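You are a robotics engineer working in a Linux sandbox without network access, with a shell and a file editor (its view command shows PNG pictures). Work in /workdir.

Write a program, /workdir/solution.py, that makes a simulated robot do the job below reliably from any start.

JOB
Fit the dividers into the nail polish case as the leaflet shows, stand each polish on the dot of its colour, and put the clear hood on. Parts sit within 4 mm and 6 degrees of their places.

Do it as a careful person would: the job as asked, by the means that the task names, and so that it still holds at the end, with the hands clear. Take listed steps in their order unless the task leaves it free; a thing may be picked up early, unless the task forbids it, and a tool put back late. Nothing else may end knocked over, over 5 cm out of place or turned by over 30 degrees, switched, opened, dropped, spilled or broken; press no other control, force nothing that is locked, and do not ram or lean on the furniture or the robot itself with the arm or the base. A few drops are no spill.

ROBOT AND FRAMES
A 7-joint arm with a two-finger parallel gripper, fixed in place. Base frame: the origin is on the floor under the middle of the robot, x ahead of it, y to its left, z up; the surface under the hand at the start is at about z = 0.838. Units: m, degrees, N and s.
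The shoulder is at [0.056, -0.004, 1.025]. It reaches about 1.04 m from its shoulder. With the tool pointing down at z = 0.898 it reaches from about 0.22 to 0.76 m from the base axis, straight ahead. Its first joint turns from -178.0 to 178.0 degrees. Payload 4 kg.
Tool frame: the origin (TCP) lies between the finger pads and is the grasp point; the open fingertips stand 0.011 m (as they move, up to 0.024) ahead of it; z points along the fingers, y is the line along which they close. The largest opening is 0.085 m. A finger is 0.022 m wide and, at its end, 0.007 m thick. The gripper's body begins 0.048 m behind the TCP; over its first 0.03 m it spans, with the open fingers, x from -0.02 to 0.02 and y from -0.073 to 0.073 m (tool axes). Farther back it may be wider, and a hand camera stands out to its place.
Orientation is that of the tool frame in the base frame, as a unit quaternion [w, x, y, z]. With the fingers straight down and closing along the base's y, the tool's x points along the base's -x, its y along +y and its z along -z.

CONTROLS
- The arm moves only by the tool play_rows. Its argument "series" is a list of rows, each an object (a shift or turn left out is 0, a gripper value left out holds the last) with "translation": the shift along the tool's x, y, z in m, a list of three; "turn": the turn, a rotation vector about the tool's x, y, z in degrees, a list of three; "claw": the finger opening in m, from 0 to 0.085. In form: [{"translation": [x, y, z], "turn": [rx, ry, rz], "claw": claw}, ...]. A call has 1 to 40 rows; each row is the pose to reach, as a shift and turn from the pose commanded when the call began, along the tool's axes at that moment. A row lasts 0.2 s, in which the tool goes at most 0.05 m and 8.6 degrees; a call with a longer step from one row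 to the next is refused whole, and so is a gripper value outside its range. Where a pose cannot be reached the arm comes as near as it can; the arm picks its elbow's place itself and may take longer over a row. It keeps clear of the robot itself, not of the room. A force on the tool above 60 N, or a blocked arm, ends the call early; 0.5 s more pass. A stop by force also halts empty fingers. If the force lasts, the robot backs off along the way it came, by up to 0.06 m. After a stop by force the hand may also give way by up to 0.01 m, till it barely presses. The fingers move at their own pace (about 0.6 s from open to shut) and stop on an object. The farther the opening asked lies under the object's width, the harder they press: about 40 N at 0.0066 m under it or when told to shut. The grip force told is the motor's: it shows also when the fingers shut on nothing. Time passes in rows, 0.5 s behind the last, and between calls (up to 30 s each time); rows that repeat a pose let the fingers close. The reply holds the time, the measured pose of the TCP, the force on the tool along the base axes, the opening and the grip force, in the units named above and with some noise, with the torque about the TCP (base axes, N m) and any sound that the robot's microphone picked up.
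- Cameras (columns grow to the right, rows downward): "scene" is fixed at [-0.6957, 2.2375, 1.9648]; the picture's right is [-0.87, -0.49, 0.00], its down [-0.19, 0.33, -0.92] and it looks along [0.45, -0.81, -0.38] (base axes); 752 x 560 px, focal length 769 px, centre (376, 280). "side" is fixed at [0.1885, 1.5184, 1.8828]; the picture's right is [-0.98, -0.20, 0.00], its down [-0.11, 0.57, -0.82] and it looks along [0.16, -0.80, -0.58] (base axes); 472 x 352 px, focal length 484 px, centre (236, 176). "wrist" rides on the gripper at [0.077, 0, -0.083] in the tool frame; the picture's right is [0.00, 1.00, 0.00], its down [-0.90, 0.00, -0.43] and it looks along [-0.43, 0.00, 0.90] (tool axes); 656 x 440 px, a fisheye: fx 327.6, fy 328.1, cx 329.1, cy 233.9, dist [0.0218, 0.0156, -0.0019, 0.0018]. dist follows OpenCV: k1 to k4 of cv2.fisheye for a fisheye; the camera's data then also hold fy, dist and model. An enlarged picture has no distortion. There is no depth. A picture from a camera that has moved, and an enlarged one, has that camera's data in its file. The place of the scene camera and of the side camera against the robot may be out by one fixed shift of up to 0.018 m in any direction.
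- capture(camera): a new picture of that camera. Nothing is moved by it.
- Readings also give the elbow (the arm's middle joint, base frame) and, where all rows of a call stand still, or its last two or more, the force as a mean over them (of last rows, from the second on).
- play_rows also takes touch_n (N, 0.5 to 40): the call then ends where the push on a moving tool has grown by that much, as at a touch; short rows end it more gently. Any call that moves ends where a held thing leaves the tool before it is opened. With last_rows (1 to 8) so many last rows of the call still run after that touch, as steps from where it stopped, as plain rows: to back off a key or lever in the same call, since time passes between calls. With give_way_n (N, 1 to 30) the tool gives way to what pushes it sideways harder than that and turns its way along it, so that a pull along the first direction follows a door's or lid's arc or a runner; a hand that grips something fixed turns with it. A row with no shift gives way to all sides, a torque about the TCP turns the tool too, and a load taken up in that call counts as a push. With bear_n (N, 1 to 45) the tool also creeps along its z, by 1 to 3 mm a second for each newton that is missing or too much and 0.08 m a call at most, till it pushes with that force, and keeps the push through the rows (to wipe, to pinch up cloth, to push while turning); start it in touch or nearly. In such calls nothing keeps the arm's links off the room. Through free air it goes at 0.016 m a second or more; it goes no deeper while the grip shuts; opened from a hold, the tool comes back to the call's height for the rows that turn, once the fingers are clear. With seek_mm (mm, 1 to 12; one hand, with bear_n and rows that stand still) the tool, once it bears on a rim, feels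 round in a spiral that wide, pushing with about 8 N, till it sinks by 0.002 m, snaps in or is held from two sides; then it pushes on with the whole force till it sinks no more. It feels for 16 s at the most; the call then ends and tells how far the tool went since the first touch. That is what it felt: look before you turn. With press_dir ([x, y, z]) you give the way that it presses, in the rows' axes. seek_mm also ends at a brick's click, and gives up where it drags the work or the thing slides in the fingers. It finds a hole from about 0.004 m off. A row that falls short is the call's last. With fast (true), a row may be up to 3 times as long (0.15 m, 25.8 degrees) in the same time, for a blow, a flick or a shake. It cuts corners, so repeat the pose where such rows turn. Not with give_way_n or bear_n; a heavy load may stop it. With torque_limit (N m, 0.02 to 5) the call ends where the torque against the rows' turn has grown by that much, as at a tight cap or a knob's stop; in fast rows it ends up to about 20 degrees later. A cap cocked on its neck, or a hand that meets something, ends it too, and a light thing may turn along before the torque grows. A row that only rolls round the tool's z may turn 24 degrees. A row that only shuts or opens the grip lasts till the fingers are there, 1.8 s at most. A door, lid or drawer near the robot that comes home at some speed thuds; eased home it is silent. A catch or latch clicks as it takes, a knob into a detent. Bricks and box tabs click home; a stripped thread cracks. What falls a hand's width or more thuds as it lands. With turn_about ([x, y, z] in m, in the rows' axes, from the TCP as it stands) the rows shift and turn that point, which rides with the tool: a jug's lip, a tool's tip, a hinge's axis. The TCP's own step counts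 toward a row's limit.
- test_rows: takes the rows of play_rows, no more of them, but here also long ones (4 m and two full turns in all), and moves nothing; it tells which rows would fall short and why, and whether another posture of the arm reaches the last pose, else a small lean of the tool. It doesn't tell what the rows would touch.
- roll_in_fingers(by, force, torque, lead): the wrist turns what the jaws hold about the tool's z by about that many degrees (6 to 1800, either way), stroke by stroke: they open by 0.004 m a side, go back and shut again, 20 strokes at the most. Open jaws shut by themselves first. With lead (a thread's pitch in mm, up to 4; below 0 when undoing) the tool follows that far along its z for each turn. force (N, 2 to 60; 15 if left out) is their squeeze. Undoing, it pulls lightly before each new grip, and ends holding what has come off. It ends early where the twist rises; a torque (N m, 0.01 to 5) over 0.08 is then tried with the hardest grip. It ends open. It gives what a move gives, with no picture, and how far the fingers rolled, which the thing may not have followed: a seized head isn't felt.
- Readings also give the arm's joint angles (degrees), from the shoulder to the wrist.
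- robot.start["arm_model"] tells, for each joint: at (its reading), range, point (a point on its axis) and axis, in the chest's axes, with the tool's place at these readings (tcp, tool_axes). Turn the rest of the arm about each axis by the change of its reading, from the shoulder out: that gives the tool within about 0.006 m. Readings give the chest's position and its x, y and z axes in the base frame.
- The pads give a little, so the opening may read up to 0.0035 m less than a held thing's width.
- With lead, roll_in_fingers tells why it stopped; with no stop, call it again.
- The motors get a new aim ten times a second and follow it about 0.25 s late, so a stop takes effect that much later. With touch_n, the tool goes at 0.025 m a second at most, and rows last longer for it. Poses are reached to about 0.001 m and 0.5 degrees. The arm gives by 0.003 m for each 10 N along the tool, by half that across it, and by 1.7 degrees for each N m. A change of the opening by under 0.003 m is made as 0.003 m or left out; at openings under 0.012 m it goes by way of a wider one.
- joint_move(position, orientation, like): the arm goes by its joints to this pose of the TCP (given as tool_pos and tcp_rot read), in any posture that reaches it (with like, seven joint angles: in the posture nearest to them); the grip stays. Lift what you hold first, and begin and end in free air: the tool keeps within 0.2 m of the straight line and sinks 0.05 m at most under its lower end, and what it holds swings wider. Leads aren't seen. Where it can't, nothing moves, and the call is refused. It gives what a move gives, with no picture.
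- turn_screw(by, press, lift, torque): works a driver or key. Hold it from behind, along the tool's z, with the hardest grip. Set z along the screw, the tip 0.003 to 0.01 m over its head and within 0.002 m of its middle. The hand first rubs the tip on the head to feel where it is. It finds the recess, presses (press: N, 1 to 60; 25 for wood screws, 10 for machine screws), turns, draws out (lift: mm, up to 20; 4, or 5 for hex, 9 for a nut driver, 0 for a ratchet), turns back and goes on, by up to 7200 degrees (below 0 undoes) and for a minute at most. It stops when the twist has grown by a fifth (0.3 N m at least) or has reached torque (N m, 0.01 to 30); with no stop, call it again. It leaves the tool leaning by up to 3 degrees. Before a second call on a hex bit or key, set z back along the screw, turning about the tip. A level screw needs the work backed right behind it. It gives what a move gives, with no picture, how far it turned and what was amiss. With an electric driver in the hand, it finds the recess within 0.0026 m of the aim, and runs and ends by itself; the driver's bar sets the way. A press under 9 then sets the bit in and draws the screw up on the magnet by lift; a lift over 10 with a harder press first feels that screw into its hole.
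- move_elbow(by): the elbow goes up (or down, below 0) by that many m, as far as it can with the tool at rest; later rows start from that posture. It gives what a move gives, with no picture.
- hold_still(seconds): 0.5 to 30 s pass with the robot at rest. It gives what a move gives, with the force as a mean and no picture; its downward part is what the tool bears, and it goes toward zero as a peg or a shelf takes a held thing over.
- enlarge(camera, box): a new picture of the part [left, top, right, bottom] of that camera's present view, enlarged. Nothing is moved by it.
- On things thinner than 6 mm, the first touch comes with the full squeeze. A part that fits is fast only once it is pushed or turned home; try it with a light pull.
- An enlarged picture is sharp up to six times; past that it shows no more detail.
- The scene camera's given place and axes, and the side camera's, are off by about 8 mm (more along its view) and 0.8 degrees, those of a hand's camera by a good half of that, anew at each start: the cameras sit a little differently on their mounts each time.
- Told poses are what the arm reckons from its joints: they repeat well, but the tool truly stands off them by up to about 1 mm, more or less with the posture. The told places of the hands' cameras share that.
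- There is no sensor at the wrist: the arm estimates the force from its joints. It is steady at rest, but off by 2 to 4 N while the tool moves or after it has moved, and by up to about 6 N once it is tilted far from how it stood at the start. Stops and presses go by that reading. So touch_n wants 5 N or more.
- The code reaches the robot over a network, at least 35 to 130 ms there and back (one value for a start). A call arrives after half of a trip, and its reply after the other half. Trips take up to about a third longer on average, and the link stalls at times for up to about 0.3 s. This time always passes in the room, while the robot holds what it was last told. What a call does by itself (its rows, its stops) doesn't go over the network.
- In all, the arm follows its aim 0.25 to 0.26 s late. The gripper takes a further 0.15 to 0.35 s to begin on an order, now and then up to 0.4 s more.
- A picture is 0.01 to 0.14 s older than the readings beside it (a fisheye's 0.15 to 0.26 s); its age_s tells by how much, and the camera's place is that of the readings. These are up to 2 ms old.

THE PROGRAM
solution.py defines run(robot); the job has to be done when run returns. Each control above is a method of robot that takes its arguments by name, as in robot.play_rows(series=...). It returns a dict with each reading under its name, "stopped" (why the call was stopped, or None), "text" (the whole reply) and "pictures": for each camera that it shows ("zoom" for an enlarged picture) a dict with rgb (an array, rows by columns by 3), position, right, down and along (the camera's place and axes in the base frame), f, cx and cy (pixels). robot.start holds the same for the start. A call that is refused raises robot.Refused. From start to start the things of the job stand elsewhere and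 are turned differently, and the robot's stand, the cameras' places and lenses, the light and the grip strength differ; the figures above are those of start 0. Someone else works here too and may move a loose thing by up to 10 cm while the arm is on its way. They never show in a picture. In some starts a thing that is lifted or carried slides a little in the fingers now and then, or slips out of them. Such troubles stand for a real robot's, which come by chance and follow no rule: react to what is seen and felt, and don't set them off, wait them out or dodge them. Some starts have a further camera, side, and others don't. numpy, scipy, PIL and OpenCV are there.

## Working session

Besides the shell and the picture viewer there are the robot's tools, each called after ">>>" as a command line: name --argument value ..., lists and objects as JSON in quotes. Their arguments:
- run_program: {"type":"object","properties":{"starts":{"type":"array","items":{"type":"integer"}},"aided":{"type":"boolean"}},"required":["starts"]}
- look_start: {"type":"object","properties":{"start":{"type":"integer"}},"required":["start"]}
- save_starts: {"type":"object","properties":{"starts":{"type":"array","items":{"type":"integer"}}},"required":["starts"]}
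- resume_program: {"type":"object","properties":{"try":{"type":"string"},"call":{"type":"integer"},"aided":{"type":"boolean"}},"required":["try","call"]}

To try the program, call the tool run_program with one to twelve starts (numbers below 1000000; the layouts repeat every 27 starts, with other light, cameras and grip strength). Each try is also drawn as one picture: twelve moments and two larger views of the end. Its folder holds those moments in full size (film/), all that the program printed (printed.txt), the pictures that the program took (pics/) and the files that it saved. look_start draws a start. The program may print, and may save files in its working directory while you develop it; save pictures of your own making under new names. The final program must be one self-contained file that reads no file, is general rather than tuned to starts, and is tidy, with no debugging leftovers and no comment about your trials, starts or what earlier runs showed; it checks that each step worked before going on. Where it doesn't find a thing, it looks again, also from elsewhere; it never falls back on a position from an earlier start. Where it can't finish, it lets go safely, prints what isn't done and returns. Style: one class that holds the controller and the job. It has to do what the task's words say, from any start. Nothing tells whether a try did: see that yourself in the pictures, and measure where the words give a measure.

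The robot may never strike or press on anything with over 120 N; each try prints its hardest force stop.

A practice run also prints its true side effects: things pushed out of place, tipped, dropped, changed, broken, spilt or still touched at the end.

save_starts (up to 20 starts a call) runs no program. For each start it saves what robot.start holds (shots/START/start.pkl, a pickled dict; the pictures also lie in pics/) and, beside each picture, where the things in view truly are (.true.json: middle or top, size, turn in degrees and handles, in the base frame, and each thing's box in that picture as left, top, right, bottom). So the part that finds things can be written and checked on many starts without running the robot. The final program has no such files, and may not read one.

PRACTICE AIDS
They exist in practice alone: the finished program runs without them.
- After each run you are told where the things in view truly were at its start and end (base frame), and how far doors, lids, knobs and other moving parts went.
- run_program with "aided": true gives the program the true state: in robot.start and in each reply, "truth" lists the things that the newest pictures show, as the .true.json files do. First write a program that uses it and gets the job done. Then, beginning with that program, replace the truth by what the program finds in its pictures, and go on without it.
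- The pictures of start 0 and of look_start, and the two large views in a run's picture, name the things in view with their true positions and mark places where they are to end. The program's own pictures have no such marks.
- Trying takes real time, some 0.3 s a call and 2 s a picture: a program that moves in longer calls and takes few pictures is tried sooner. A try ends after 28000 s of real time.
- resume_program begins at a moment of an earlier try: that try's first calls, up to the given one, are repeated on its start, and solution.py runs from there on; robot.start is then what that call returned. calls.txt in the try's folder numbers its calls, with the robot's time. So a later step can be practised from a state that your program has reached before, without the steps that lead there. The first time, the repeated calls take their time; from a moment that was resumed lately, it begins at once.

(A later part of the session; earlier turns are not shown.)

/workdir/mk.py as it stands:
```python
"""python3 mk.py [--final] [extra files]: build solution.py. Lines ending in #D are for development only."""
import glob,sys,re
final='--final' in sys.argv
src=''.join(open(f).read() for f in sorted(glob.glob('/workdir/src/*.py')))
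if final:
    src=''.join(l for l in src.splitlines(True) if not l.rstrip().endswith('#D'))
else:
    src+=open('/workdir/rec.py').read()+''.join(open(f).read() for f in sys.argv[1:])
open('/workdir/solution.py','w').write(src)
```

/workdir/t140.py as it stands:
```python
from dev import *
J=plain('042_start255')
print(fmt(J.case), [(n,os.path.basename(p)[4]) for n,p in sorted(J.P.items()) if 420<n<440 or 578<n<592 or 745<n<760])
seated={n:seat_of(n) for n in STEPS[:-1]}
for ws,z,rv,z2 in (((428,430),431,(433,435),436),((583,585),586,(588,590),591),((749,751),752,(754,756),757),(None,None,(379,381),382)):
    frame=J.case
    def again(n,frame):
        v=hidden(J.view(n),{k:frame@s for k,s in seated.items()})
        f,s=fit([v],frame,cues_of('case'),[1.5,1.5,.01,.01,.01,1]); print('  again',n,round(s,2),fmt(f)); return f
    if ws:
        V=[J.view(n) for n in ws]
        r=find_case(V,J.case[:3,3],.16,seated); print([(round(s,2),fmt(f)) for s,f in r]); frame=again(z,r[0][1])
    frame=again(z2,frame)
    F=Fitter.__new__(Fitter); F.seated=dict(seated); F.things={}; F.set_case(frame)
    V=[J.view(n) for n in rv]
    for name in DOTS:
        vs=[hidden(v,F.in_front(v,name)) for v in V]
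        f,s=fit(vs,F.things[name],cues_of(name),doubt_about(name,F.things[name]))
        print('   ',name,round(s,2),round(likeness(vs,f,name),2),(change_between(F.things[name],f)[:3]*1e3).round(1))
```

```bash
cd /workdir && sed -i "s/v=hidden(J.view(n),{k:frame@s for k,s in seated.items()})/v=J.view(n)/; s/f,s=fit(\[v\],frame,cues_of('case'),\[1.5,1.5,.01,.01,.01,1\])/f,s=fit_case([v],frame,seated)/" t140.py && OMP_NUM_THREADS=1 python3 t140.py; python3 mk.py --final && python3 lint.py && cp solution.py v/sol_044.py; diff v/sol_042.py solution.py
```

```text
[522.92 -11.97 850.01] yaw -91.14 tilt [0. 0.] [(422, 'z'), (424, 'z'), (426, 'z'), (428, 'w'), (430, 'w'), (431, 'z'), (433, 'z'), (435, 'z'), (436, 'z'), (438, 'z'), (579, 'w'), (581, 'w'), (583, 'w'), (585, 'w'), (586, 'z'), (588, 'z'), (590, 'z'), (591, 'z'), (747, 'w'), (749, 'w'), (751, 'w'), (752, 'z'), (754, 'z'), (756, 'z'), (757, 'z'), (759, 'z')]
[(0.82, '[523.08 -12.33 850.  ] yaw -91.28 tilt [-0.  0.]'), (0.22, '[442.7  -10.71 850.  ] yaw 88.97 tilt [-0.  0.]')]
  again 431 0.64 [522.46 -11.63 850.  ] yaw -91.16 tilt [0. 0.]
  again 436 0.77 [522.4  -11.88 850.  ] yaw -91.13 tilt [0. 0.]
    teal 0.59 0.74 [-1.2  1.  -0. ]
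    blue 0.49 0.77 [-0.5  0.1  0. ]
    purple 0.56 0.78 [0.1 0.3 0. ]
    green 0.49 0.69 [-1.3  0.2  0. ]
    white 0.66 0.29 [0.1 0.5 0. ]
    pink 0.57 0.67 [-0.  -0.3  0. ]
    yellow 0.51 0.56 [-0.5 -0.7 -0. ]
    orange 0.39 0.37 [ 0.8  1.  -0. ]
    red 0.51 0.47 [ 1. -0.  0.]
[(0.87, '[523.19 -12.44 850.  ] yaw -91.22 tilt [-0.  0.]'), (0.24, '[442.61  -9.57 850.  ] yaw 89.04 tilt [0. 0.]')]
  again 586 0.64 [522.55 -11.57 850.  ] yaw -91.14 tilt [0. 0.]
  again 591 0.78 [522.71 -11.34 850.  ] yaw -91.13 tilt [0. 0.]
    teal 0.56 0.74 [4.5 0.8 0. ]
    blue 0.45 0.77 [-0.7 -0.6  0. ]
    purple 0.57 0.79 [0.2 0.1 0. ]
    green 0.44 0.67 [-1.  -0.3  0. ]
    white 0.6 0.29 [0.2 0.4 0. ]
    pink 0.56 0.68 [-0.2 -0.3  0. ]
    yellow 0.51 0.57 [-0.2 -1.   0. ]
    orange 0.41 0.37 [0.8 0.8 0. ]
    red 0.44 0.5 [ 0.9 -0.1  0. ]
[(0.86, '[523.07 -10.2  850.  ] yaw -91.32 tilt [0. 0.]'), (0.22, '[442.6  -10.43 850.  ] yaw 88.96 tilt [-0.  0.]')]
  again 752 0.65 [522.32 -11.34 850.  ] yaw -91.19 tilt [0. 0.]
  again 757 0.8 [522.91 -11.86 850.  ] yaw -91.11 tilt [0. 0.]
    teal 0.54 0.73 [-0.3 -0.4  0. ]
    blue 0.48 0.77 [-1.3 -1.   0. ]
    purple 0.55 0.78 [0.1 0.1 0. ]
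    green 0.47 0.69 [-1.6 -0.8  0. ]
    white 0.62 0.27 [0.  0.1 0. ]
    pink 0.59 0.66 [-0.2 -0.3  0. ]
    yellow 0.58 0.59 [-0.8 -1.4 -0. ]
    orange 0.44 0.39 [ 0.6  0.7 -0. ]
    red 0.49 0.54 [ 0.7 -0.2  0. ]
  again 382 0.78 [522.69 -11.64 850.01] yaw -91.13 tilt [ 0. -0.]
    teal 0.55 0.75 [-1.2  0.6  0. ]
    blue 0.46 0.77 [-1.  -0.2  0. ]
    purple 0.59 0.78 [0.2 0.1 0. ]
    green 0.49 0.68 [-1.2 -0.4  0. ]
    white 0.62 0.26 [0.4 0.3 0. ]
    pink 0.57 0.67 [-0.  -0.2  0. ]
    yellow 0.55 0.59 [-0.3 -1.2 -0. ]
    orange 0.4 0.37 [0.9 1.2 0. ]
    red 0.49 0.49 [1.  0.2 0. ]
unused local rim_outline {'eye'}
undefined set()
2146 lines; >120: 0 >130: 0 max 120
357,359c357,383
< def dots_outline(eye, colours=DOTS):
<     edges = np.vstack([ring(level(PITCH * DOTS[colour], 0.0), DOT, 16) for colour in colours])
<     return edges[np.all(abs(behind(edges[:, :3], eye, WALL)) < RIM - 0.008, axis=1)]
---
> def past_bottles(edges, eye, seated, profiles=(CAP,)):
>     """Those of the case's edges that the bottles in it do not hide."""
>     for colour, profile in product([name for name in seated if name in DOTS], profiles):
>         foot = seat_of(colour)[:3, 3]
>         edges = edges[~covered(edges[:, :3] - foot, eye - foot, profile, 0.003)]
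>     return edges
> 
> 
> def dots_outline(eye, seated=()):
>     edges = np.vstack([ring(seat_of(colour)[:3, 3], DOT, 16) for colour in DOTS])
>     top = behind(edges[:, :3], eye, WALL)
>     seen = np.all(abs(top) < RIM - 0.008, axis=1)
>     for seat in [seat_of(name) for name in seated if kind_of(name) in LENGTH]:
>         below, above = (np.stack([edges[:, :2], top]) - seat[:2, 3]) @ seat[:2, 1]
>         seen &= above * np.sign(below) > 0.0035
>     return past_bottles(edges[seen], eye, seated, (BODY, CAP))
> 
> 
> def rim_outline(eye):
>     """The inner edge of the case's pale rim."""
>     return frame_lines(RIM - PLATE, WALL, sign=-1)
> 
> 
> def base_outline(eye):
>     """Where the pale counter ends at the case's dark base."""
>     base = box_edges(level(-BASE, -0.012), level(BASE, 0.0), eye, creases=False) * np.repeat([1, 1, -1], 3)
>     return base[np.any(abs(behind(base[:, :3], eye, WALL)) > RIM + 0.002, axis=1)]
363,365c387
<     base = box_edges(level(-BASE, -0.012), level(BASE, 0.0), eye, creases=False)
<     base = base[np.any(abs(behind(base[:, :3], eye, WALL)) > RIM + 0.002, axis=1)]
<     return np.vstack([frame_lines(RIM, WALL), frame_lines(RIM - PLATE, WALL, sign=-1), base])
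---
>     return np.vstack([frame_lines(RIM, WALL), rim_outline(eye), base_outline(eye)])
601,603c623
<     if name in LENGTH:
<         return lambda eye: divider_outline(eye, name)
<     return hood_outline if name == 'hood' else case_outline
---
>     return hood_outline if name == 'hood' else lambda eye: divider_outline(eye, name)
612c632
<     return [(outline, 'edges', 1.0)] + [(dots_outline, 'light', 1.0)] * (name == 'case')
---
>     return [(outline, 'edges', 1.0)]
633a654,663
> def fit_case(views, frame, seated, turn=1.0):
>     """Fit the case to those of its edges that the seated parts leave in sight."""
>     def visible(outline):
>         return lambda eye: past_bottles(outline(eye), eye, seated)
> 
>     cues = [(visible(case_outline), 'edges', 0.3), (lambda eye: dots_outline(eye, seated), 'light', 1.0),
>             (visible(rim_outline), 'light', 1.0), (visible(base_outline), 'light', 0.5)]
>     return fit(views, frame, cues, [5, 5, 0.01, 0.01, 0.01, turn])
> 
> 
641,643c671
<         inside = {name: guess @ seat_of(name) for name in seated if name != 'hood'}
<         frame, support = fit([hidden(view, inside) for view in nearest_views(views, guess[:3, 3], 4)], guess,
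<                              cues_of('case'), [3, 3, 0.01, 0.01, 0.01, 2.5])
---
>         frame, support = fit_case(nearest_views(views, guess[:3, 3], 4), guess, seated, 2.5)
1812,1814c1840
<         view = hidden(self.uncovered(self.zoom(carry(frame, bounds('case')))),
<                       {name: frame @ seat for name, seat in self.seated.items() if name != 'hood'})
<         fitted, support = fit([view], frame, cues_of('case'), [1.5, 1.5, 0.01, 0.01, 0.01, 1])
---
>         fitted, support = fit_case([self.uncovered(self.zoom(carry(frame, bounds('case'))))], frame, self.seated)
1977c2003
<                 sure = searched or not in_doubt and self.find_case_again(0.4) is not None
---
>                 sure = searched or not in_doubt and self.find_case_again(0.5) is not None
```

>>> run_program --starts '[255,264,265,266,267,268,269,270]'

```text
start 255: the program ran to its end; ended at 979 s after 465 calls; force stops 0; side effects: none; picture: runs/044_start255/film.png
truly, at the start (base frame, m): nail polish case middle [0.524, -0.012, 0.861], turned -91.0 degrees; long grey divider middle [0.61, -0.182, 0.863], turned 4.0 degrees; short brown divider middle [0.616, -0.258, 0.863], turned 4.0 degrees; long grey divider middle [0.613, -0.22, 0.863], turned 4.0 degrees; short brown divider middle [0.619, -0.295, 0.863], turned 4.0 degrees; blue nail polish middle [0.629, 0.184, 0.882], turned -161.0 degrees; yellow nail polish middle [0.491, 0.388, 0.882], turned -118.0 degrees; pink nail polish middle [0.636, 0.262, 0.882], turned 38.0 degrees; teal nail polish middle [0.536, 0.289, 0.882], turned 9.0 degrees; red nail polish middle [0.562, 0.153, 0.882], turned 30.0 degrees; white nail polish middle [0.564, 0.345, 0.882], turned -120.0 degrees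; purple nail polish middle [0.559, 0.209, 0.882], turned 99.0 degrees; orange nail polish middle [0.398, 0.209, 0.852], turned -91.0 degrees; green nail polish middle [0.615, 0.345, 0.882], turned -90.0 degrees; clear hood middle [0.626, -0.395, 0.898], turned -86.0 degrees; polish board middle [0.555, 0.255, 0.842], turned -90.0 degrees
truly, at the end (base frame, m): nail polish case middle [0.524, -0.012, 0.861], turned -91.0 degrees; long grey divider middle [0.388, -0.035, 0.84], turned -92.0 degrees; short brown divider middle [0.613, -0.259, 0.863], turned 3.0 degrees; long grey divider middle [0.611, -0.221, 0.863], turned 3.0 degrees; short brown divider middle [0.615, -0.297, 0.863], turned 3.0 degrees; blue nail polish middle [0.629, 0.184, 0.882], turned -161.0 degrees; yellow nail polish middle [0.491, 0.388, 0.882], turned -118.0 degrees; pink nail polish middle [0.636, 0.262, 0.882], turned 38.0 degrees; teal nail polish middle [0.536, 0.289, 0.882], turned 9.0 degrees; red nail polish middle [0.562, 0.153, 0.882], turned 30.0 degrees; white nail polish middle [0.564, 0.345, 0.882], turned -120.0 degrees; purple nail polish middle [0.559, 0.209, 0.882], turned 99.0 degrees; orange nail polish middle [0.398, 0.209, 0.852], turned -91.0 degrees; green nail polish middle [0.615, 0.345, 0.882], turned -90.0 degrees; clear hood middle [0.348, -0.346, 0.89], turned -84.0 degrees; straightener jaw middle [0.75, -0.071, 0.886], turned to 8.0 degrees (shut 0.0, open 8.0)
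truly, parts that move: wax warmer dial turns from 0 (shut) to 180 (open) degrees: 0 at the start, 0 to 0 on the way, 0 at the end; straightener jaw turns from 0 (shut) to 8 (open) degrees: 8 at the start, 8 to 8 on the way, 8 at the end; steamer nozzle turns from 0 (shut) to 30 (open) degrees: -0 at the start, -0 to -0 on the way, -0 at the end; make-up mirror head turns from 0 (shut) to 25 (open) degrees: 0 at the start, 0 to 0 on the way, 0 at the end; hair straightener switch slides from 0 (shut) to 10 (open) mm: 0 at the start, 0 to 0 on the way, 0 at the end
Trouble: the grey 1 part slipped out of the fingers
Trouble: the fingers missed the grey 1 part
Trouble: the fingers missed the grey 1 part
Trouble: the fingers cannot get at the grey 1 part
Trouble: the grey 1 part slipped out of the fingers
Not done: grey 1, grey 2, brown 1, brown 2, teal, blue, purple, green, white, pink, yellow, orange, red, hood

start 264: the program ran to its end; ended at 682 s after 376 calls; force stops 0; side effects: none; picture: runs/044_start264/film.png
truly, at the start (base frame, m): nail polish case middle [0.401, 0.385, 0.861], turned -36.0 degrees; long grey divider middle [0.518, 0.299, 0.863], turned 48.0 degrees; short brown divider middle [0.575, 0.248, 0.863], turned 48.0 degrees; long grey divider middle [0.547, 0.274, 0.863], turned 48.0 degrees; short brown divider middle [0.603, 0.223, 0.863], turned 48.0 degrees; blue nail polish middle [0.121, 0.652, 0.882], turned -45.0 degrees; yellow nail polish middle [0.367, 0.605, 0.882], turned -33.0 degrees; pink nail polish middle [0.23, 0.552, 0.882], turned 56.0 degrees; teal nail polish middle [0.248, 0.411, 0.852], turned 130.0 degrees; red nail polish middle [0.228, 0.667, 0.882], turned 114.0 degrees; white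 nail polish middle [0.255, 0.606, 0.882], turned 1.0 degrees; purple nail polish middle [0.333, 0.555, 0.882], turned -113.0 degrees; orange nail polish middle [0.295, 0.645, 0.882], turned 60.0 degrees; green nail polish middle [0.195, 0.618, 0.882], turned -130.0 degrees; clear hood middle [0.677, 0.156, 0.898], turned -42.0 degrees; polish board middle [0.247, 0.608, 0.842], turned -45.0 degrees
truly, at the end (base frame, m): nail polish case middle [0.401, 0.385, 0.861], turned -36.0 degrees; long grey divider middle [0.412, 0.402, 0.867], turned -36.0 degrees; short brown divider middle [0.42, 0.372, 0.867], turned 55.0 degrees; long grey divider middle [0.389, 0.369, 0.867], turned -35.0 degrees; short brown divider middle [0.382, 0.398, 0.867], turned 55.0 degrees; blue nail polish middle [0.424, 0.417, 0.886], turned -35.0 degrees; yellow nail polish middle [0.414, 0.327, 0.886], turned 96.0 degrees; pink nail polish middle [0.363, 0.413, 0.886], turned 36.0 degrees; teal nail polish middle [0.462, 0.391, 0.886], turned 66.0 degrees; red nail polish middle [0.34, 0.38, 0.886], turned 94.0 degrees; white nail polish middle [0.4, 0.386, 0.886], turned -19.0 degrees; purple nail polish middle [0.386, 0.444, 0.886], turned -179.0 degrees; orange nail polish middle [0.378, 0.353, 0.886], turned 40.0 degrees; green nail polish middle [0.437, 0.358, 0.886], turned -165.0 degrees; clear hood middle [0.401, 0.387, 0.902], turned -36.0 degrees; straightener jaw middle [0.616, 0.516, 0.886], turned to 8.0 degrees (shut 0.0, open 8.0)
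truly, parts that move: wax warmer dial turns from 0 (shut) to 180 (open) degrees: 0 at the start, 0 to 0 on the way, 0 at the end; straightener jaw turns from 0 (shut) to 8 (open) degrees: 8 at the start, 8 to 8 on the way, 8 at the end; steamer nozzle turns from 0 (shut) to 30 (open) degrees: -0 at the start, -0 to -0 on the way, -0 at the end; make-up mirror head turns from 0 (shut) to 25 (open) degrees: 0 at the start, 0 to 0 on the way, 0 at the end; nail drawer slides from 0 (shut) to 360 (open) mm: 0 at the start, 0 to 0 on the way, 0 at the end
The case is assembled.

start 265: the program ran to its end; ended at 666 s after 348 calls; force stops 0; side effects: none; picture: runs/044_start265/film.png
truly, at the start (base frame, m): nail polish case middle [0.55, -0.15, 0.861], turned -90.0 degrees; long grey divider middle [0.533, -0.285, 0.863], turned 3.0 degrees; short brown divider middle [0.537, -0.361, 0.863], turned 3.0 degrees; long grey divider middle [0.535, -0.323, 0.863], turned 3.0 degrees; short brown divider middle [0.54, -0.399, 0.863], turned 3.0 degrees; blue nail polish middle [0.47, 0.101, 0.882], turned 129.0 degrees; yellow nail polish middle [0.461, 0.234, 0.882], turned -151.0 degrees; pink nail polish middle [0.542, 0.068, 0.882], turned -151.0 degrees; teal nail polish middle [0.473, 0.039, 0.882], turned -87.0 degrees; red nail polish middle [0.607, 0.016, 0.882], turned -110.0 degrees; white nail polish middle [0.516, 0.17, 0.882], turned -46.0 degrees; purple nail polish middle [0.596, 0.144, 0.882], turned 153.0 degrees; orange nail polish middle [0.551, -0.033, 0.882], turned 107.0 degrees; green nail polish middle [0.607, 0.209, 0.882], turned -166.0 degrees; clear hood middle [0.545, -0.499, 0.898], turned -87.0 degrees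; polish board middle [0.528, 0.102, 0.842], turned -87.0 degrees
truly, at the end (base frame, m): nail polish case middle [0.55, -0.15, 0.861], turned -90.0 degrees; long grey divider middle [0.57, -0.15, 0.867], turned -90.0 degrees; short brown divider middle [0.551, -0.173, 0.867], turned 0.0 degrees; long grey divider middle [0.53, -0.15, 0.867], turned -90.0 degrees; short brown divider middle [0.55, -0.127, 0.867], turned 0.0 degrees; blue nail polish middle [0.591, -0.15, 0.886], turned 54.0 degrees; yellow nail polish middle [0.51, -0.196, 0.886], turned -122.0 degrees; pink nail polish middle [0.55, -0.103, 0.886], turned -167.0 degrees; teal nail polish middle [0.589, -0.195, 0.886], turned -147.0 degrees; red nail polish middle [0.51, -0.104, 0.886], turned -5.0 degrees; white nail polish middle [0.549, -0.15, 0.886], turned -91.0 degrees; purple nail polish middle [0.591, -0.104, 0.886], turned 3.0 degrees; orange nail polish middle [0.51, -0.15, 0.886], turned 77.0 degrees; green nail polish middle [0.55, -0.197, 0.886], turned -61.0 degrees; clear hood middle [0.551, -0.151, 0.902], turned -90.0 degrees; straightener jaw middle [0.75, -0.221, 0.886], turned to 8.0 degrees (shut 0.0, open 8.0)
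truly, parts that move: steamer nozzle turns from 0 (shut) to 30 (open) degrees: -0 at the start, -0 to -0 on the way, -0 at the end; wax warmer dial turns from 0 (shut) to 180 (open) degrees: 0 at the start, 0 to 0 on the way, 0 at the end; straightener jaw turns from 0 (shut) to 8 (open) degrees: 8 at the start, 8 to 8 on the way, 8 at the end; make-up mirror head turns from 0 (shut) to 25 (open) degrees: 0 at the start, 0 to 0 on the way, 0 at the end
The case is assembled.

start 266: the program ran to its end; ended at 625 s after 343 calls; force stops 0; side effects: none; picture: runs/044_start266/film.png
truly, at the start (base frame, m): nail polish case middle [0.515, 0.361, 0.861], turned -41.0 degrees; long grey divider middle [0.627, 0.253, 0.863], turned 44.0 degrees; short brown divider middle [0.679, 0.198, 0.863], turned 44.0 degrees; long grey divider middle [0.653, 0.226, 0.863], turned 44.0 degrees; short brown divider middle [0.705, 0.171, 0.863], turned 44.0 degrees; blue nail polish middle [0.373, 0.49, 0.882], turned 135.0 degrees; yellow nail polish middle [0.297, 0.528, 0.882], turned 166.0 degrees; pink nail polish middle [0.351, 0.656, 0.882], turned 114.0 degrees; teal nail polish middle [0.488, 0.512, 0.882], turned 111.0 degrees; red nail polish middle [0.382, 0.419, 0.882], turned 46.0 degrees; white nail polish middle [0.267, 0.675, 0.882], turned 71.0 degrees; purple nail polish middle [0.444, 0.467, 0.882], turned -56.0 degrees; orange nail polish middle [0.366, 0.573, 0.882], turned -160.0 degrees; green nail polish middle [0.46, 0.562, 0.882], turned 96.0 degrees; clear hood middle [0.774, 0.099, 0.898], turned -46.0 degrees; polish board middle [0.347, 0.56, 0.842], turned -45.0 degrees
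truly, at the end (base frame, m): nail polish case middle [0.515, 0.361, 0.861], turned -41.0 degrees; long grey divider middle [0.529, 0.376, 0.867], turned -41.0 degrees; short brown divider middle [0.533, 0.346, 0.867], turned 49.0 degrees; long grey divider middle [0.502, 0.346, 0.867], turned -41.0 degrees; short brown divider middle [0.499, 0.376, 0.867], turned 49.0 degrees; blue nail polish middle [0.542, 0.392, 0.886], turned 124.0 degrees; yellow nail polish middle [0.523, 0.301, 0.886], turned 139.0 degrees; pink nail polish middle [0.481, 0.391, 0.886], turned 58.0 degrees; teal nail polish middle [0.576, 0.362, 0.886], turned 39.0 degrees; red nail polish middle [0.454, 0.361, 0.886], turned 50.0 degrees; white nail polish middle [0.516, 0.36, 0.886], turned 74.0 degrees; purple nail polish middle [0.507, 0.422, 0.886], turned -53.0 degrees; orange nail polish middle [0.49, 0.331, 0.886], turned 159.0 degrees; green nail polish middle [0.55, 0.33, 0.886], turned 9.0 degrees; clear hood middle [0.516, 0.362, 0.902], turned -41.0 degrees; straightener jaw middle [0.722, 0.48, 0.886], turned to 8.0 degrees (shut 0.0, open 8.0)
truly, parts that move: wax warmer dial turns from 0 (shut) to 180 (open) degrees: 0 at the start, 0 to 0 on the way, 0 at the end; straightener jaw turns from 0 (shut) to 8 (open) degrees: 8 at the start, 8 to 8 on the way, 8 at the end; steamer nozzle turns from 0 (shut) to 30 (open) degrees: -0 at the start, -0 to -0 on the way, -0 at the end; make-up mirror head turns from 0 (shut) to 25 (open) degrees: 0 at the start, 0 to 0 on the way, 0 at the end
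The case is assembled.

start 267: the program ran to its end; ended at 685 s after 367 calls; force stops 0; side effects: none; picture: runs/044_start267/film.png
truly, at the start (base frame, m): nail polish case middle [0.406, 0.406, 0.861], turned -43.0 degrees; long grey divider middle [0.513, 0.307, 0.863], turned 42.0 degrees; short brown divider middle [0.563, 0.25, 0.863], turned 42.0 degrees; long grey divider middle [0.538, 0.278, 0.863], turned 42.0 degrees; short brown divider middle [0.588, 0.221, 0.863], turned 42.0 degrees; blue nail polish middle [0.174, 0.811, 0.853], turned 44.0 degrees; yellow nail polish middle [0.129, 0.527, 0.852], turned 134.0 degrees; pink nail polish middle [0.225, 0.583, 0.882], turned 56.0 degrees; teal nail polish middle [0.372, 0.562, 0.882], turned -34.0 degrees; red nail polish middle [0.269, 0.475, 0.882], turned -174.0 degrees; white nail polish middle [0.247, 0.535, 0.882], turned 167.0 degrees; purple nail polish middle [0.107, 0.66, 0.882], turned -140.0 degrees; orange nail polish middle [0.341, 0.633, 0.882], turned 48.0 degrees; green nail polish middle [0.169, 0.687, 0.882], turned 134.0 degrees; clear hood middle [0.655, 0.147, 0.898], turned -48.0 degrees
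truly, at the end (base frame, m): nail polish case middle [0.406, 0.406, 0.861], turned -43.0 degrees; long grey divider middle [0.42, 0.421, 0.867], turned 137.0 degrees; short brown divider middle [0.423, 0.391, 0.867], turned 47.0 degrees; long grey divider middle [0.392, 0.391, 0.867], turned 137.0 degrees; short brown divider middle [0.389, 0.422, 0.867], turned 47.0 degrees; blue nail polish middle [0.432, 0.434, 0.886], turned -81.0 degrees; yellow nail polish middle [0.414, 0.346, 0.886], turned -25.0 degrees; pink nail polish middle [0.371, 0.437, 0.886], turned 28.0 degrees; teal nail polish middle [0.466, 0.405, 0.886], turned 26.0 degrees; red nail polish middle [0.344, 0.408, 0.886], turned 173.0 degrees; white nail polish middle [0.406, 0.406, 0.886], turned 143.0 degrees; purple nail polish middle [0.399, 0.467, 0.886], turned 11.0 degrees; orange nail polish middle [0.379, 0.377, 0.886], turned -85.0 degrees; green nail polish middle [0.439, 0.375, 0.886], turned 64.0 degrees; clear hood middle [0.407, 0.407, 0.902], turned -43.0 degrees; straightener jaw middle [0.616, 0.516, 0.886], turned to 8.0 degrees (shut 0.0, open 8.0)
truly, parts that move: wax warmer dial turns from 0 (shut) to 180 (open) degrees: -0 at the start, -0 to -0 on the way, 0 at the end; straightener jaw turns from 0 (shut) to 8 (open) degrees: 8 at the start, 8 to 8 on the way, 8 at the end; steamer nozzle turns from 0 (shut) to 30 (open) degrees: -0 at the start, -0 to -0 on the way, -0 at the end; make-up mirror head turns from 0 (shut) to 25 (open) degrees: 0 at the start, 0 to 0 on the way, 0 at the end; nail drawer slides from 0 (shut) to 360 (open) mm: 0 at the start, 0 to 0 on the way, 0 at the end
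The case is assembled.

start 268: the program ran to its end; ended at 635 s after 346 calls; force stops 0; side effects: none; picture: runs/044_start268/film.png
truly, at the start (base frame, m): nail polish case middle [0.539, -0.045, 0.861], turned -95.0 degrees; long grey divider middle [0.484, -0.19, 0.863], turned 5.0 degrees; short brown divider middle [0.491, -0.265, 0.863], turned 5.0 degrees; long grey divider middle [0.487, -0.228, 0.863], turned 5.0 degrees; short brown divider middle [0.494, -0.303, 0.863], turned 5.0 degrees; blue nail polish middle [0.469, 0.155, 0.882], turned 29.0 degrees; yellow nail polish middle [0.616, 0.198, 0.882], turned -49.0 degrees; pink nail polish middle [0.402, 0.266, 0.852], turned -96.0 degrees; teal nail polish middle [0.573, 0.35, 0.882], turned 18.0 degrees; red nail polish middle [0.485, 0.102, 0.882], turned -93.0 degrees; white nail polish middle [0.544, 0.187, 0.882], turned -96.0 degrees; purple nail polish middle [0.595, 0.268, 0.882], turned -162.0 degrees; orange nail polish middle [0.548, 0.098, 0.882], turned -93.0 degrees; green nail polish middle [0.62, 0.125, 0.882], turned 23.0 degrees; clear hood middle [0.503, -0.403, 0.898], turned -85.0 degrees; divider board middle [0.496, -0.325, 0.848], turned -85.0 degrees
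truly, at the end (base frame, m): nail polish case middle [0.539, -0.045, 0.861], turned -95.0 degrees; long grey divider middle [0.56, -0.047, 0.867], turned -95.0 degrees; short brown divider middle [0.538, -0.068, 0.867], turned -5.0 degrees; long grey divider middle [0.52, -0.043, 0.867], turned -95.0 degrees; short brown divider middle [0.542, -0.022, 0.867], turned -5.0 degrees; blue nail polish middle [0.579, -0.049, 0.886], turned 9.0 degrees; yellow nail polish middle [0.496, -0.087, 0.886], turned -159.0 degrees; pink nail polish middle [0.544, 0.001, 0.886], turned 51.0 degrees; teal nail polish middle [0.576, -0.095, 0.886], turned 13.0 degrees; red nail polish middle [0.503, 0.006, 0.886], turned -113.0 degrees; white nail polish middle [0.539, -0.044, 0.886], turned -117.0 degrees; purple nail polish middle [0.584, -0.003, 0.886], turned 148.0 degrees; orange nail polish middle [0.499, -0.041, 0.886], turned -113.0 degrees; green nail polish middle [0.536, -0.091, 0.886], turned 138.0 degrees; clear hood middle [0.54, -0.044, 0.902], turned -95.0 degrees; straightener jaw middle [0.75, -0.121, 0.886], turned to 8.0 degrees (shut 0.0, open 8.0)
truly, parts that move: wax warmer dial turns from 0 (shut) to 180 (open) degrees: 0 at the start, 0 to 0 on the way, 0 at the end; straightener jaw turns from 0 (shut) to 8 (open) degrees: 8 at the start, 8 to 8 on the way, 8 at the end; steamer nozzle turns from 0 (shut) to 30 (open) degrees: -0 at the start, -0 to -0 on the way, -0 at the end; make-up mirror head turns from 0 (shut) to 25 (open) degrees: 0 at the start, 0 to 0 on the way, 0 at the end; nail drawer slides from 0 (shut) to 360 (open) mm: 0 at the start, 0 to 0 on the way, 0 at the end
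The case is assembled.

start 269: the program ran to its end; ended at 657 s after 358 calls; force stops 0; side effects: none; picture: runs/044_start269/film.png
truly, at the start (base frame, m): nail polish case middle [0.6, -0.15, 0.861], turned -90.0 degrees; long grey divider middle [0.589, -0.286, 0.863], turned -5.0 degrees; short brown divider middle [0.583, -0.361, 0.863], turned -5.0 degrees; long grey divider middle [0.586, -0.323, 0.863], turned -5.0 degrees; short brown divider middle [0.58, -0.399, 0.863], turned -5.0 degrees; blue nail polish middle [0.683, 0.188, 0.882], turned 150.0 degrees; yellow nail polish middle [0.663, 0.238, 0.882], turned 97.0 degrees; pink nail polish middle [0.532, 0.1, 0.882], turned -56.0 degrees; teal nail polish middle [0.662, 0.037, 0.882], turned 160.0 degrees; red nail polish middle [0.522, 0.038, 0.882], turned -152.0 degrees; white nail polish middle [0.615, 0.098, 0.882], turned 47.0 degrees; purple nail polish middle [0.683, 0.091, 0.882], turned 39.0 degrees; orange nail polish middle [0.586, 0.166, 0.882], turned 30.0 degrees; green nail polish middle [0.686, -0.026, 0.882], turned 87.0 degrees; clear hood middle [0.572, -0.499, 0.898], turned -95.0 degrees; steamer nozzle middle [0.696, 0.3, 1.003], turned to -0.0 degrees (shut 0.0, open 30.0)
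truly, at the end (base frame, m): nail polish case middle [0.6, -0.15, 0.861], turned -90.0 degrees; long grey divider middle [0.62, -0.15, 0.867], turned -90.0 degrees; short brown divider middle [0.6, -0.173, 0.867], turned 0.0 degrees; long grey divider middle [0.58, -0.15, 0.867], turned -90.0 degrees; short brown divider middle [0.601, -0.127, 0.867], turned 0.0 degrees; blue nail polish middle [0.639, -0.15, 0.886], turned -179.0 degrees; yellow nail polish middle [0.56, -0.195, 0.886], turned -142.0 degrees; pink nail polish middle [0.6, -0.103, 0.886], turned -86.0 degrees; teal nail polish middle [0.641, -0.196, 0.886], turned -125.0 degrees; red nail polish middle [0.56, -0.103, 0.886], turned -152.0 degrees; white nail polish middle [0.6, -0.151, 0.886], turned 1.0 degrees; purple nail polish middle [0.641, -0.105, 0.886], turned 174.0 degrees; orange nail polish middle [0.559, -0.15, 0.886], turned -15.0 degrees; green nail polish middle [0.6, -0.195, 0.886], turned 161.0 degrees; clear hood middle [0.6, -0.151, 0.902], turned -90.0 degrees; straightener jaw middle [0.8, -0.221, 0.886], turned to 8.0 degrees (shut 0.0, open 8.0)
truly, parts that move: steamer nozzle turns from 0 (shut) to 30 (open) degrees: -0 at the start, -0 to -0 on the way, -0 at the end; wax warmer dial turns from 0 (shut) to 180 (open) degrees: 0 at the start, 0 to 0 on the way, 0 at the end; straightener jaw turns from 0 (shut) to 8 (open) degrees: 8 at the start, 8 to 8 on the way, 8 at the end; make-up mirror head turns from 0 (shut) to 25 (open) degrees: 0 at the start, 0 to 0 on the way, 0 at the end
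The case is assembled.

start 270: the program ran to its end; ended at 674 s after 344 calls; force stops 0; side effects: none; picture: runs/044_start270/film.png
truly, at the start (base frame, m): nail polish case middle [0.583, -0.1, 0.861], turned -91.0 degrees; long grey divider middle [0.551, -0.233, 0.863], turned -6.0 degrees; short brown divider middle [0.543, -0.309, 0.863], turned -6.0 degrees; long grey divider middle [0.547, -0.271, 0.863], turned -6.0 degrees; short brown divider middle [0.539, -0.346, 0.863], turned -6.0 degrees; blue nail polish middle [0.448, 0.278, 0.852], turned 87.0 degrees; yellow nail polish middle [0.456, 0.219, 0.852], turned 90.0 degrees; pink nail polish middle [0.595, 0.189, 0.882], turned 45.0 degrees; teal nail polish middle [0.531, 0.098, 0.882], turned -63.0 degrees; red nail polish middle [0.45, 0.158, 0.852], turned -86.0 degrees; white nail polish middle [0.674, 0.156, 0.882], turned 102.0 degrees; purple nail polish middle [0.681, 0.077, 0.882], turned 11.0 degrees; orange nail polish middle [0.595, 0.056, 0.882], turned 26.0 degrees; green nail polish middle [0.598, 0.134, 0.882], turned 121.0 degrees; clear hood middle [0.528, -0.446, 0.898], turned -96.0 degrees; polish board middle [0.605, 0.155, 0.842], turned -90.0 degrees
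truly, at the end (base frame, m): nail polish case middle [0.583, -0.1, 0.861], turned -91.0 degrees; long grey divider middle [0.604, -0.101, 0.867], turned -91.0 degrees; short brown divider middle [0.583, -0.123, 0.867], turned -1.0 degrees; long grey divider middle [0.564, -0.099, 0.867], turned -91.0 degrees; short brown divider middle [0.584, -0.077, 0.867], turned -1.0 degrees; blue nail polish middle [0.623, -0.101, 0.886], turned 159.0 degrees; yellow nail polish middle [0.542, -0.146, 0.886], turned 160.0 degrees; pink nail polish middle [0.584, -0.053, 0.886], turned 29.0 degrees; teal nail polish middle [0.622, -0.147, 0.886], turned -95.0 degrees; red nail polish middle [0.544, -0.054, 0.886], turned -56.0 degrees; white nail polish middle [0.583, -0.1, 0.886], turned -4.0 degrees; purple nail polish middle [0.624, -0.054, 0.886], turned -96.0 degrees; orange nail polish middle [0.543, -0.099, 0.886], turned 9.0 degrees; green nail polish middle [0.582, -0.145, 0.886], turned 88.0 degrees; clear hood middle [0.585, -0.101, 0.902], turned -91.0 degrees; straightener jaw middle [0.8, -0.171, 0.886], turned to 8.0 degrees (shut 0.0, open 8.0)
truly, parts that move: wax warmer dial turns from 0 (shut) to 180 (open) degrees: 0 at the start, 0 to 0 on the way, 0 at the end; straightener jaw turns from 0 (shut) to 8 (open) degrees: 8 at the start, 8 to 8 on the way, 8 at the end; steamer nozzle turns from 0 (shut) to 30 (open) degrees: -0 at the start, -0 to -0 on the way, -0 at the end; make-up mirror head turns from 0 (shut) to 25 (open) degrees: 0 at the start, 0 to 0 on the way, 0 at the end; nail drawer slides from 0 (shut) to 360 (open) mm: 0 at the start, 0 to 0 on the way, 0 at the end
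The case is assembled.
```

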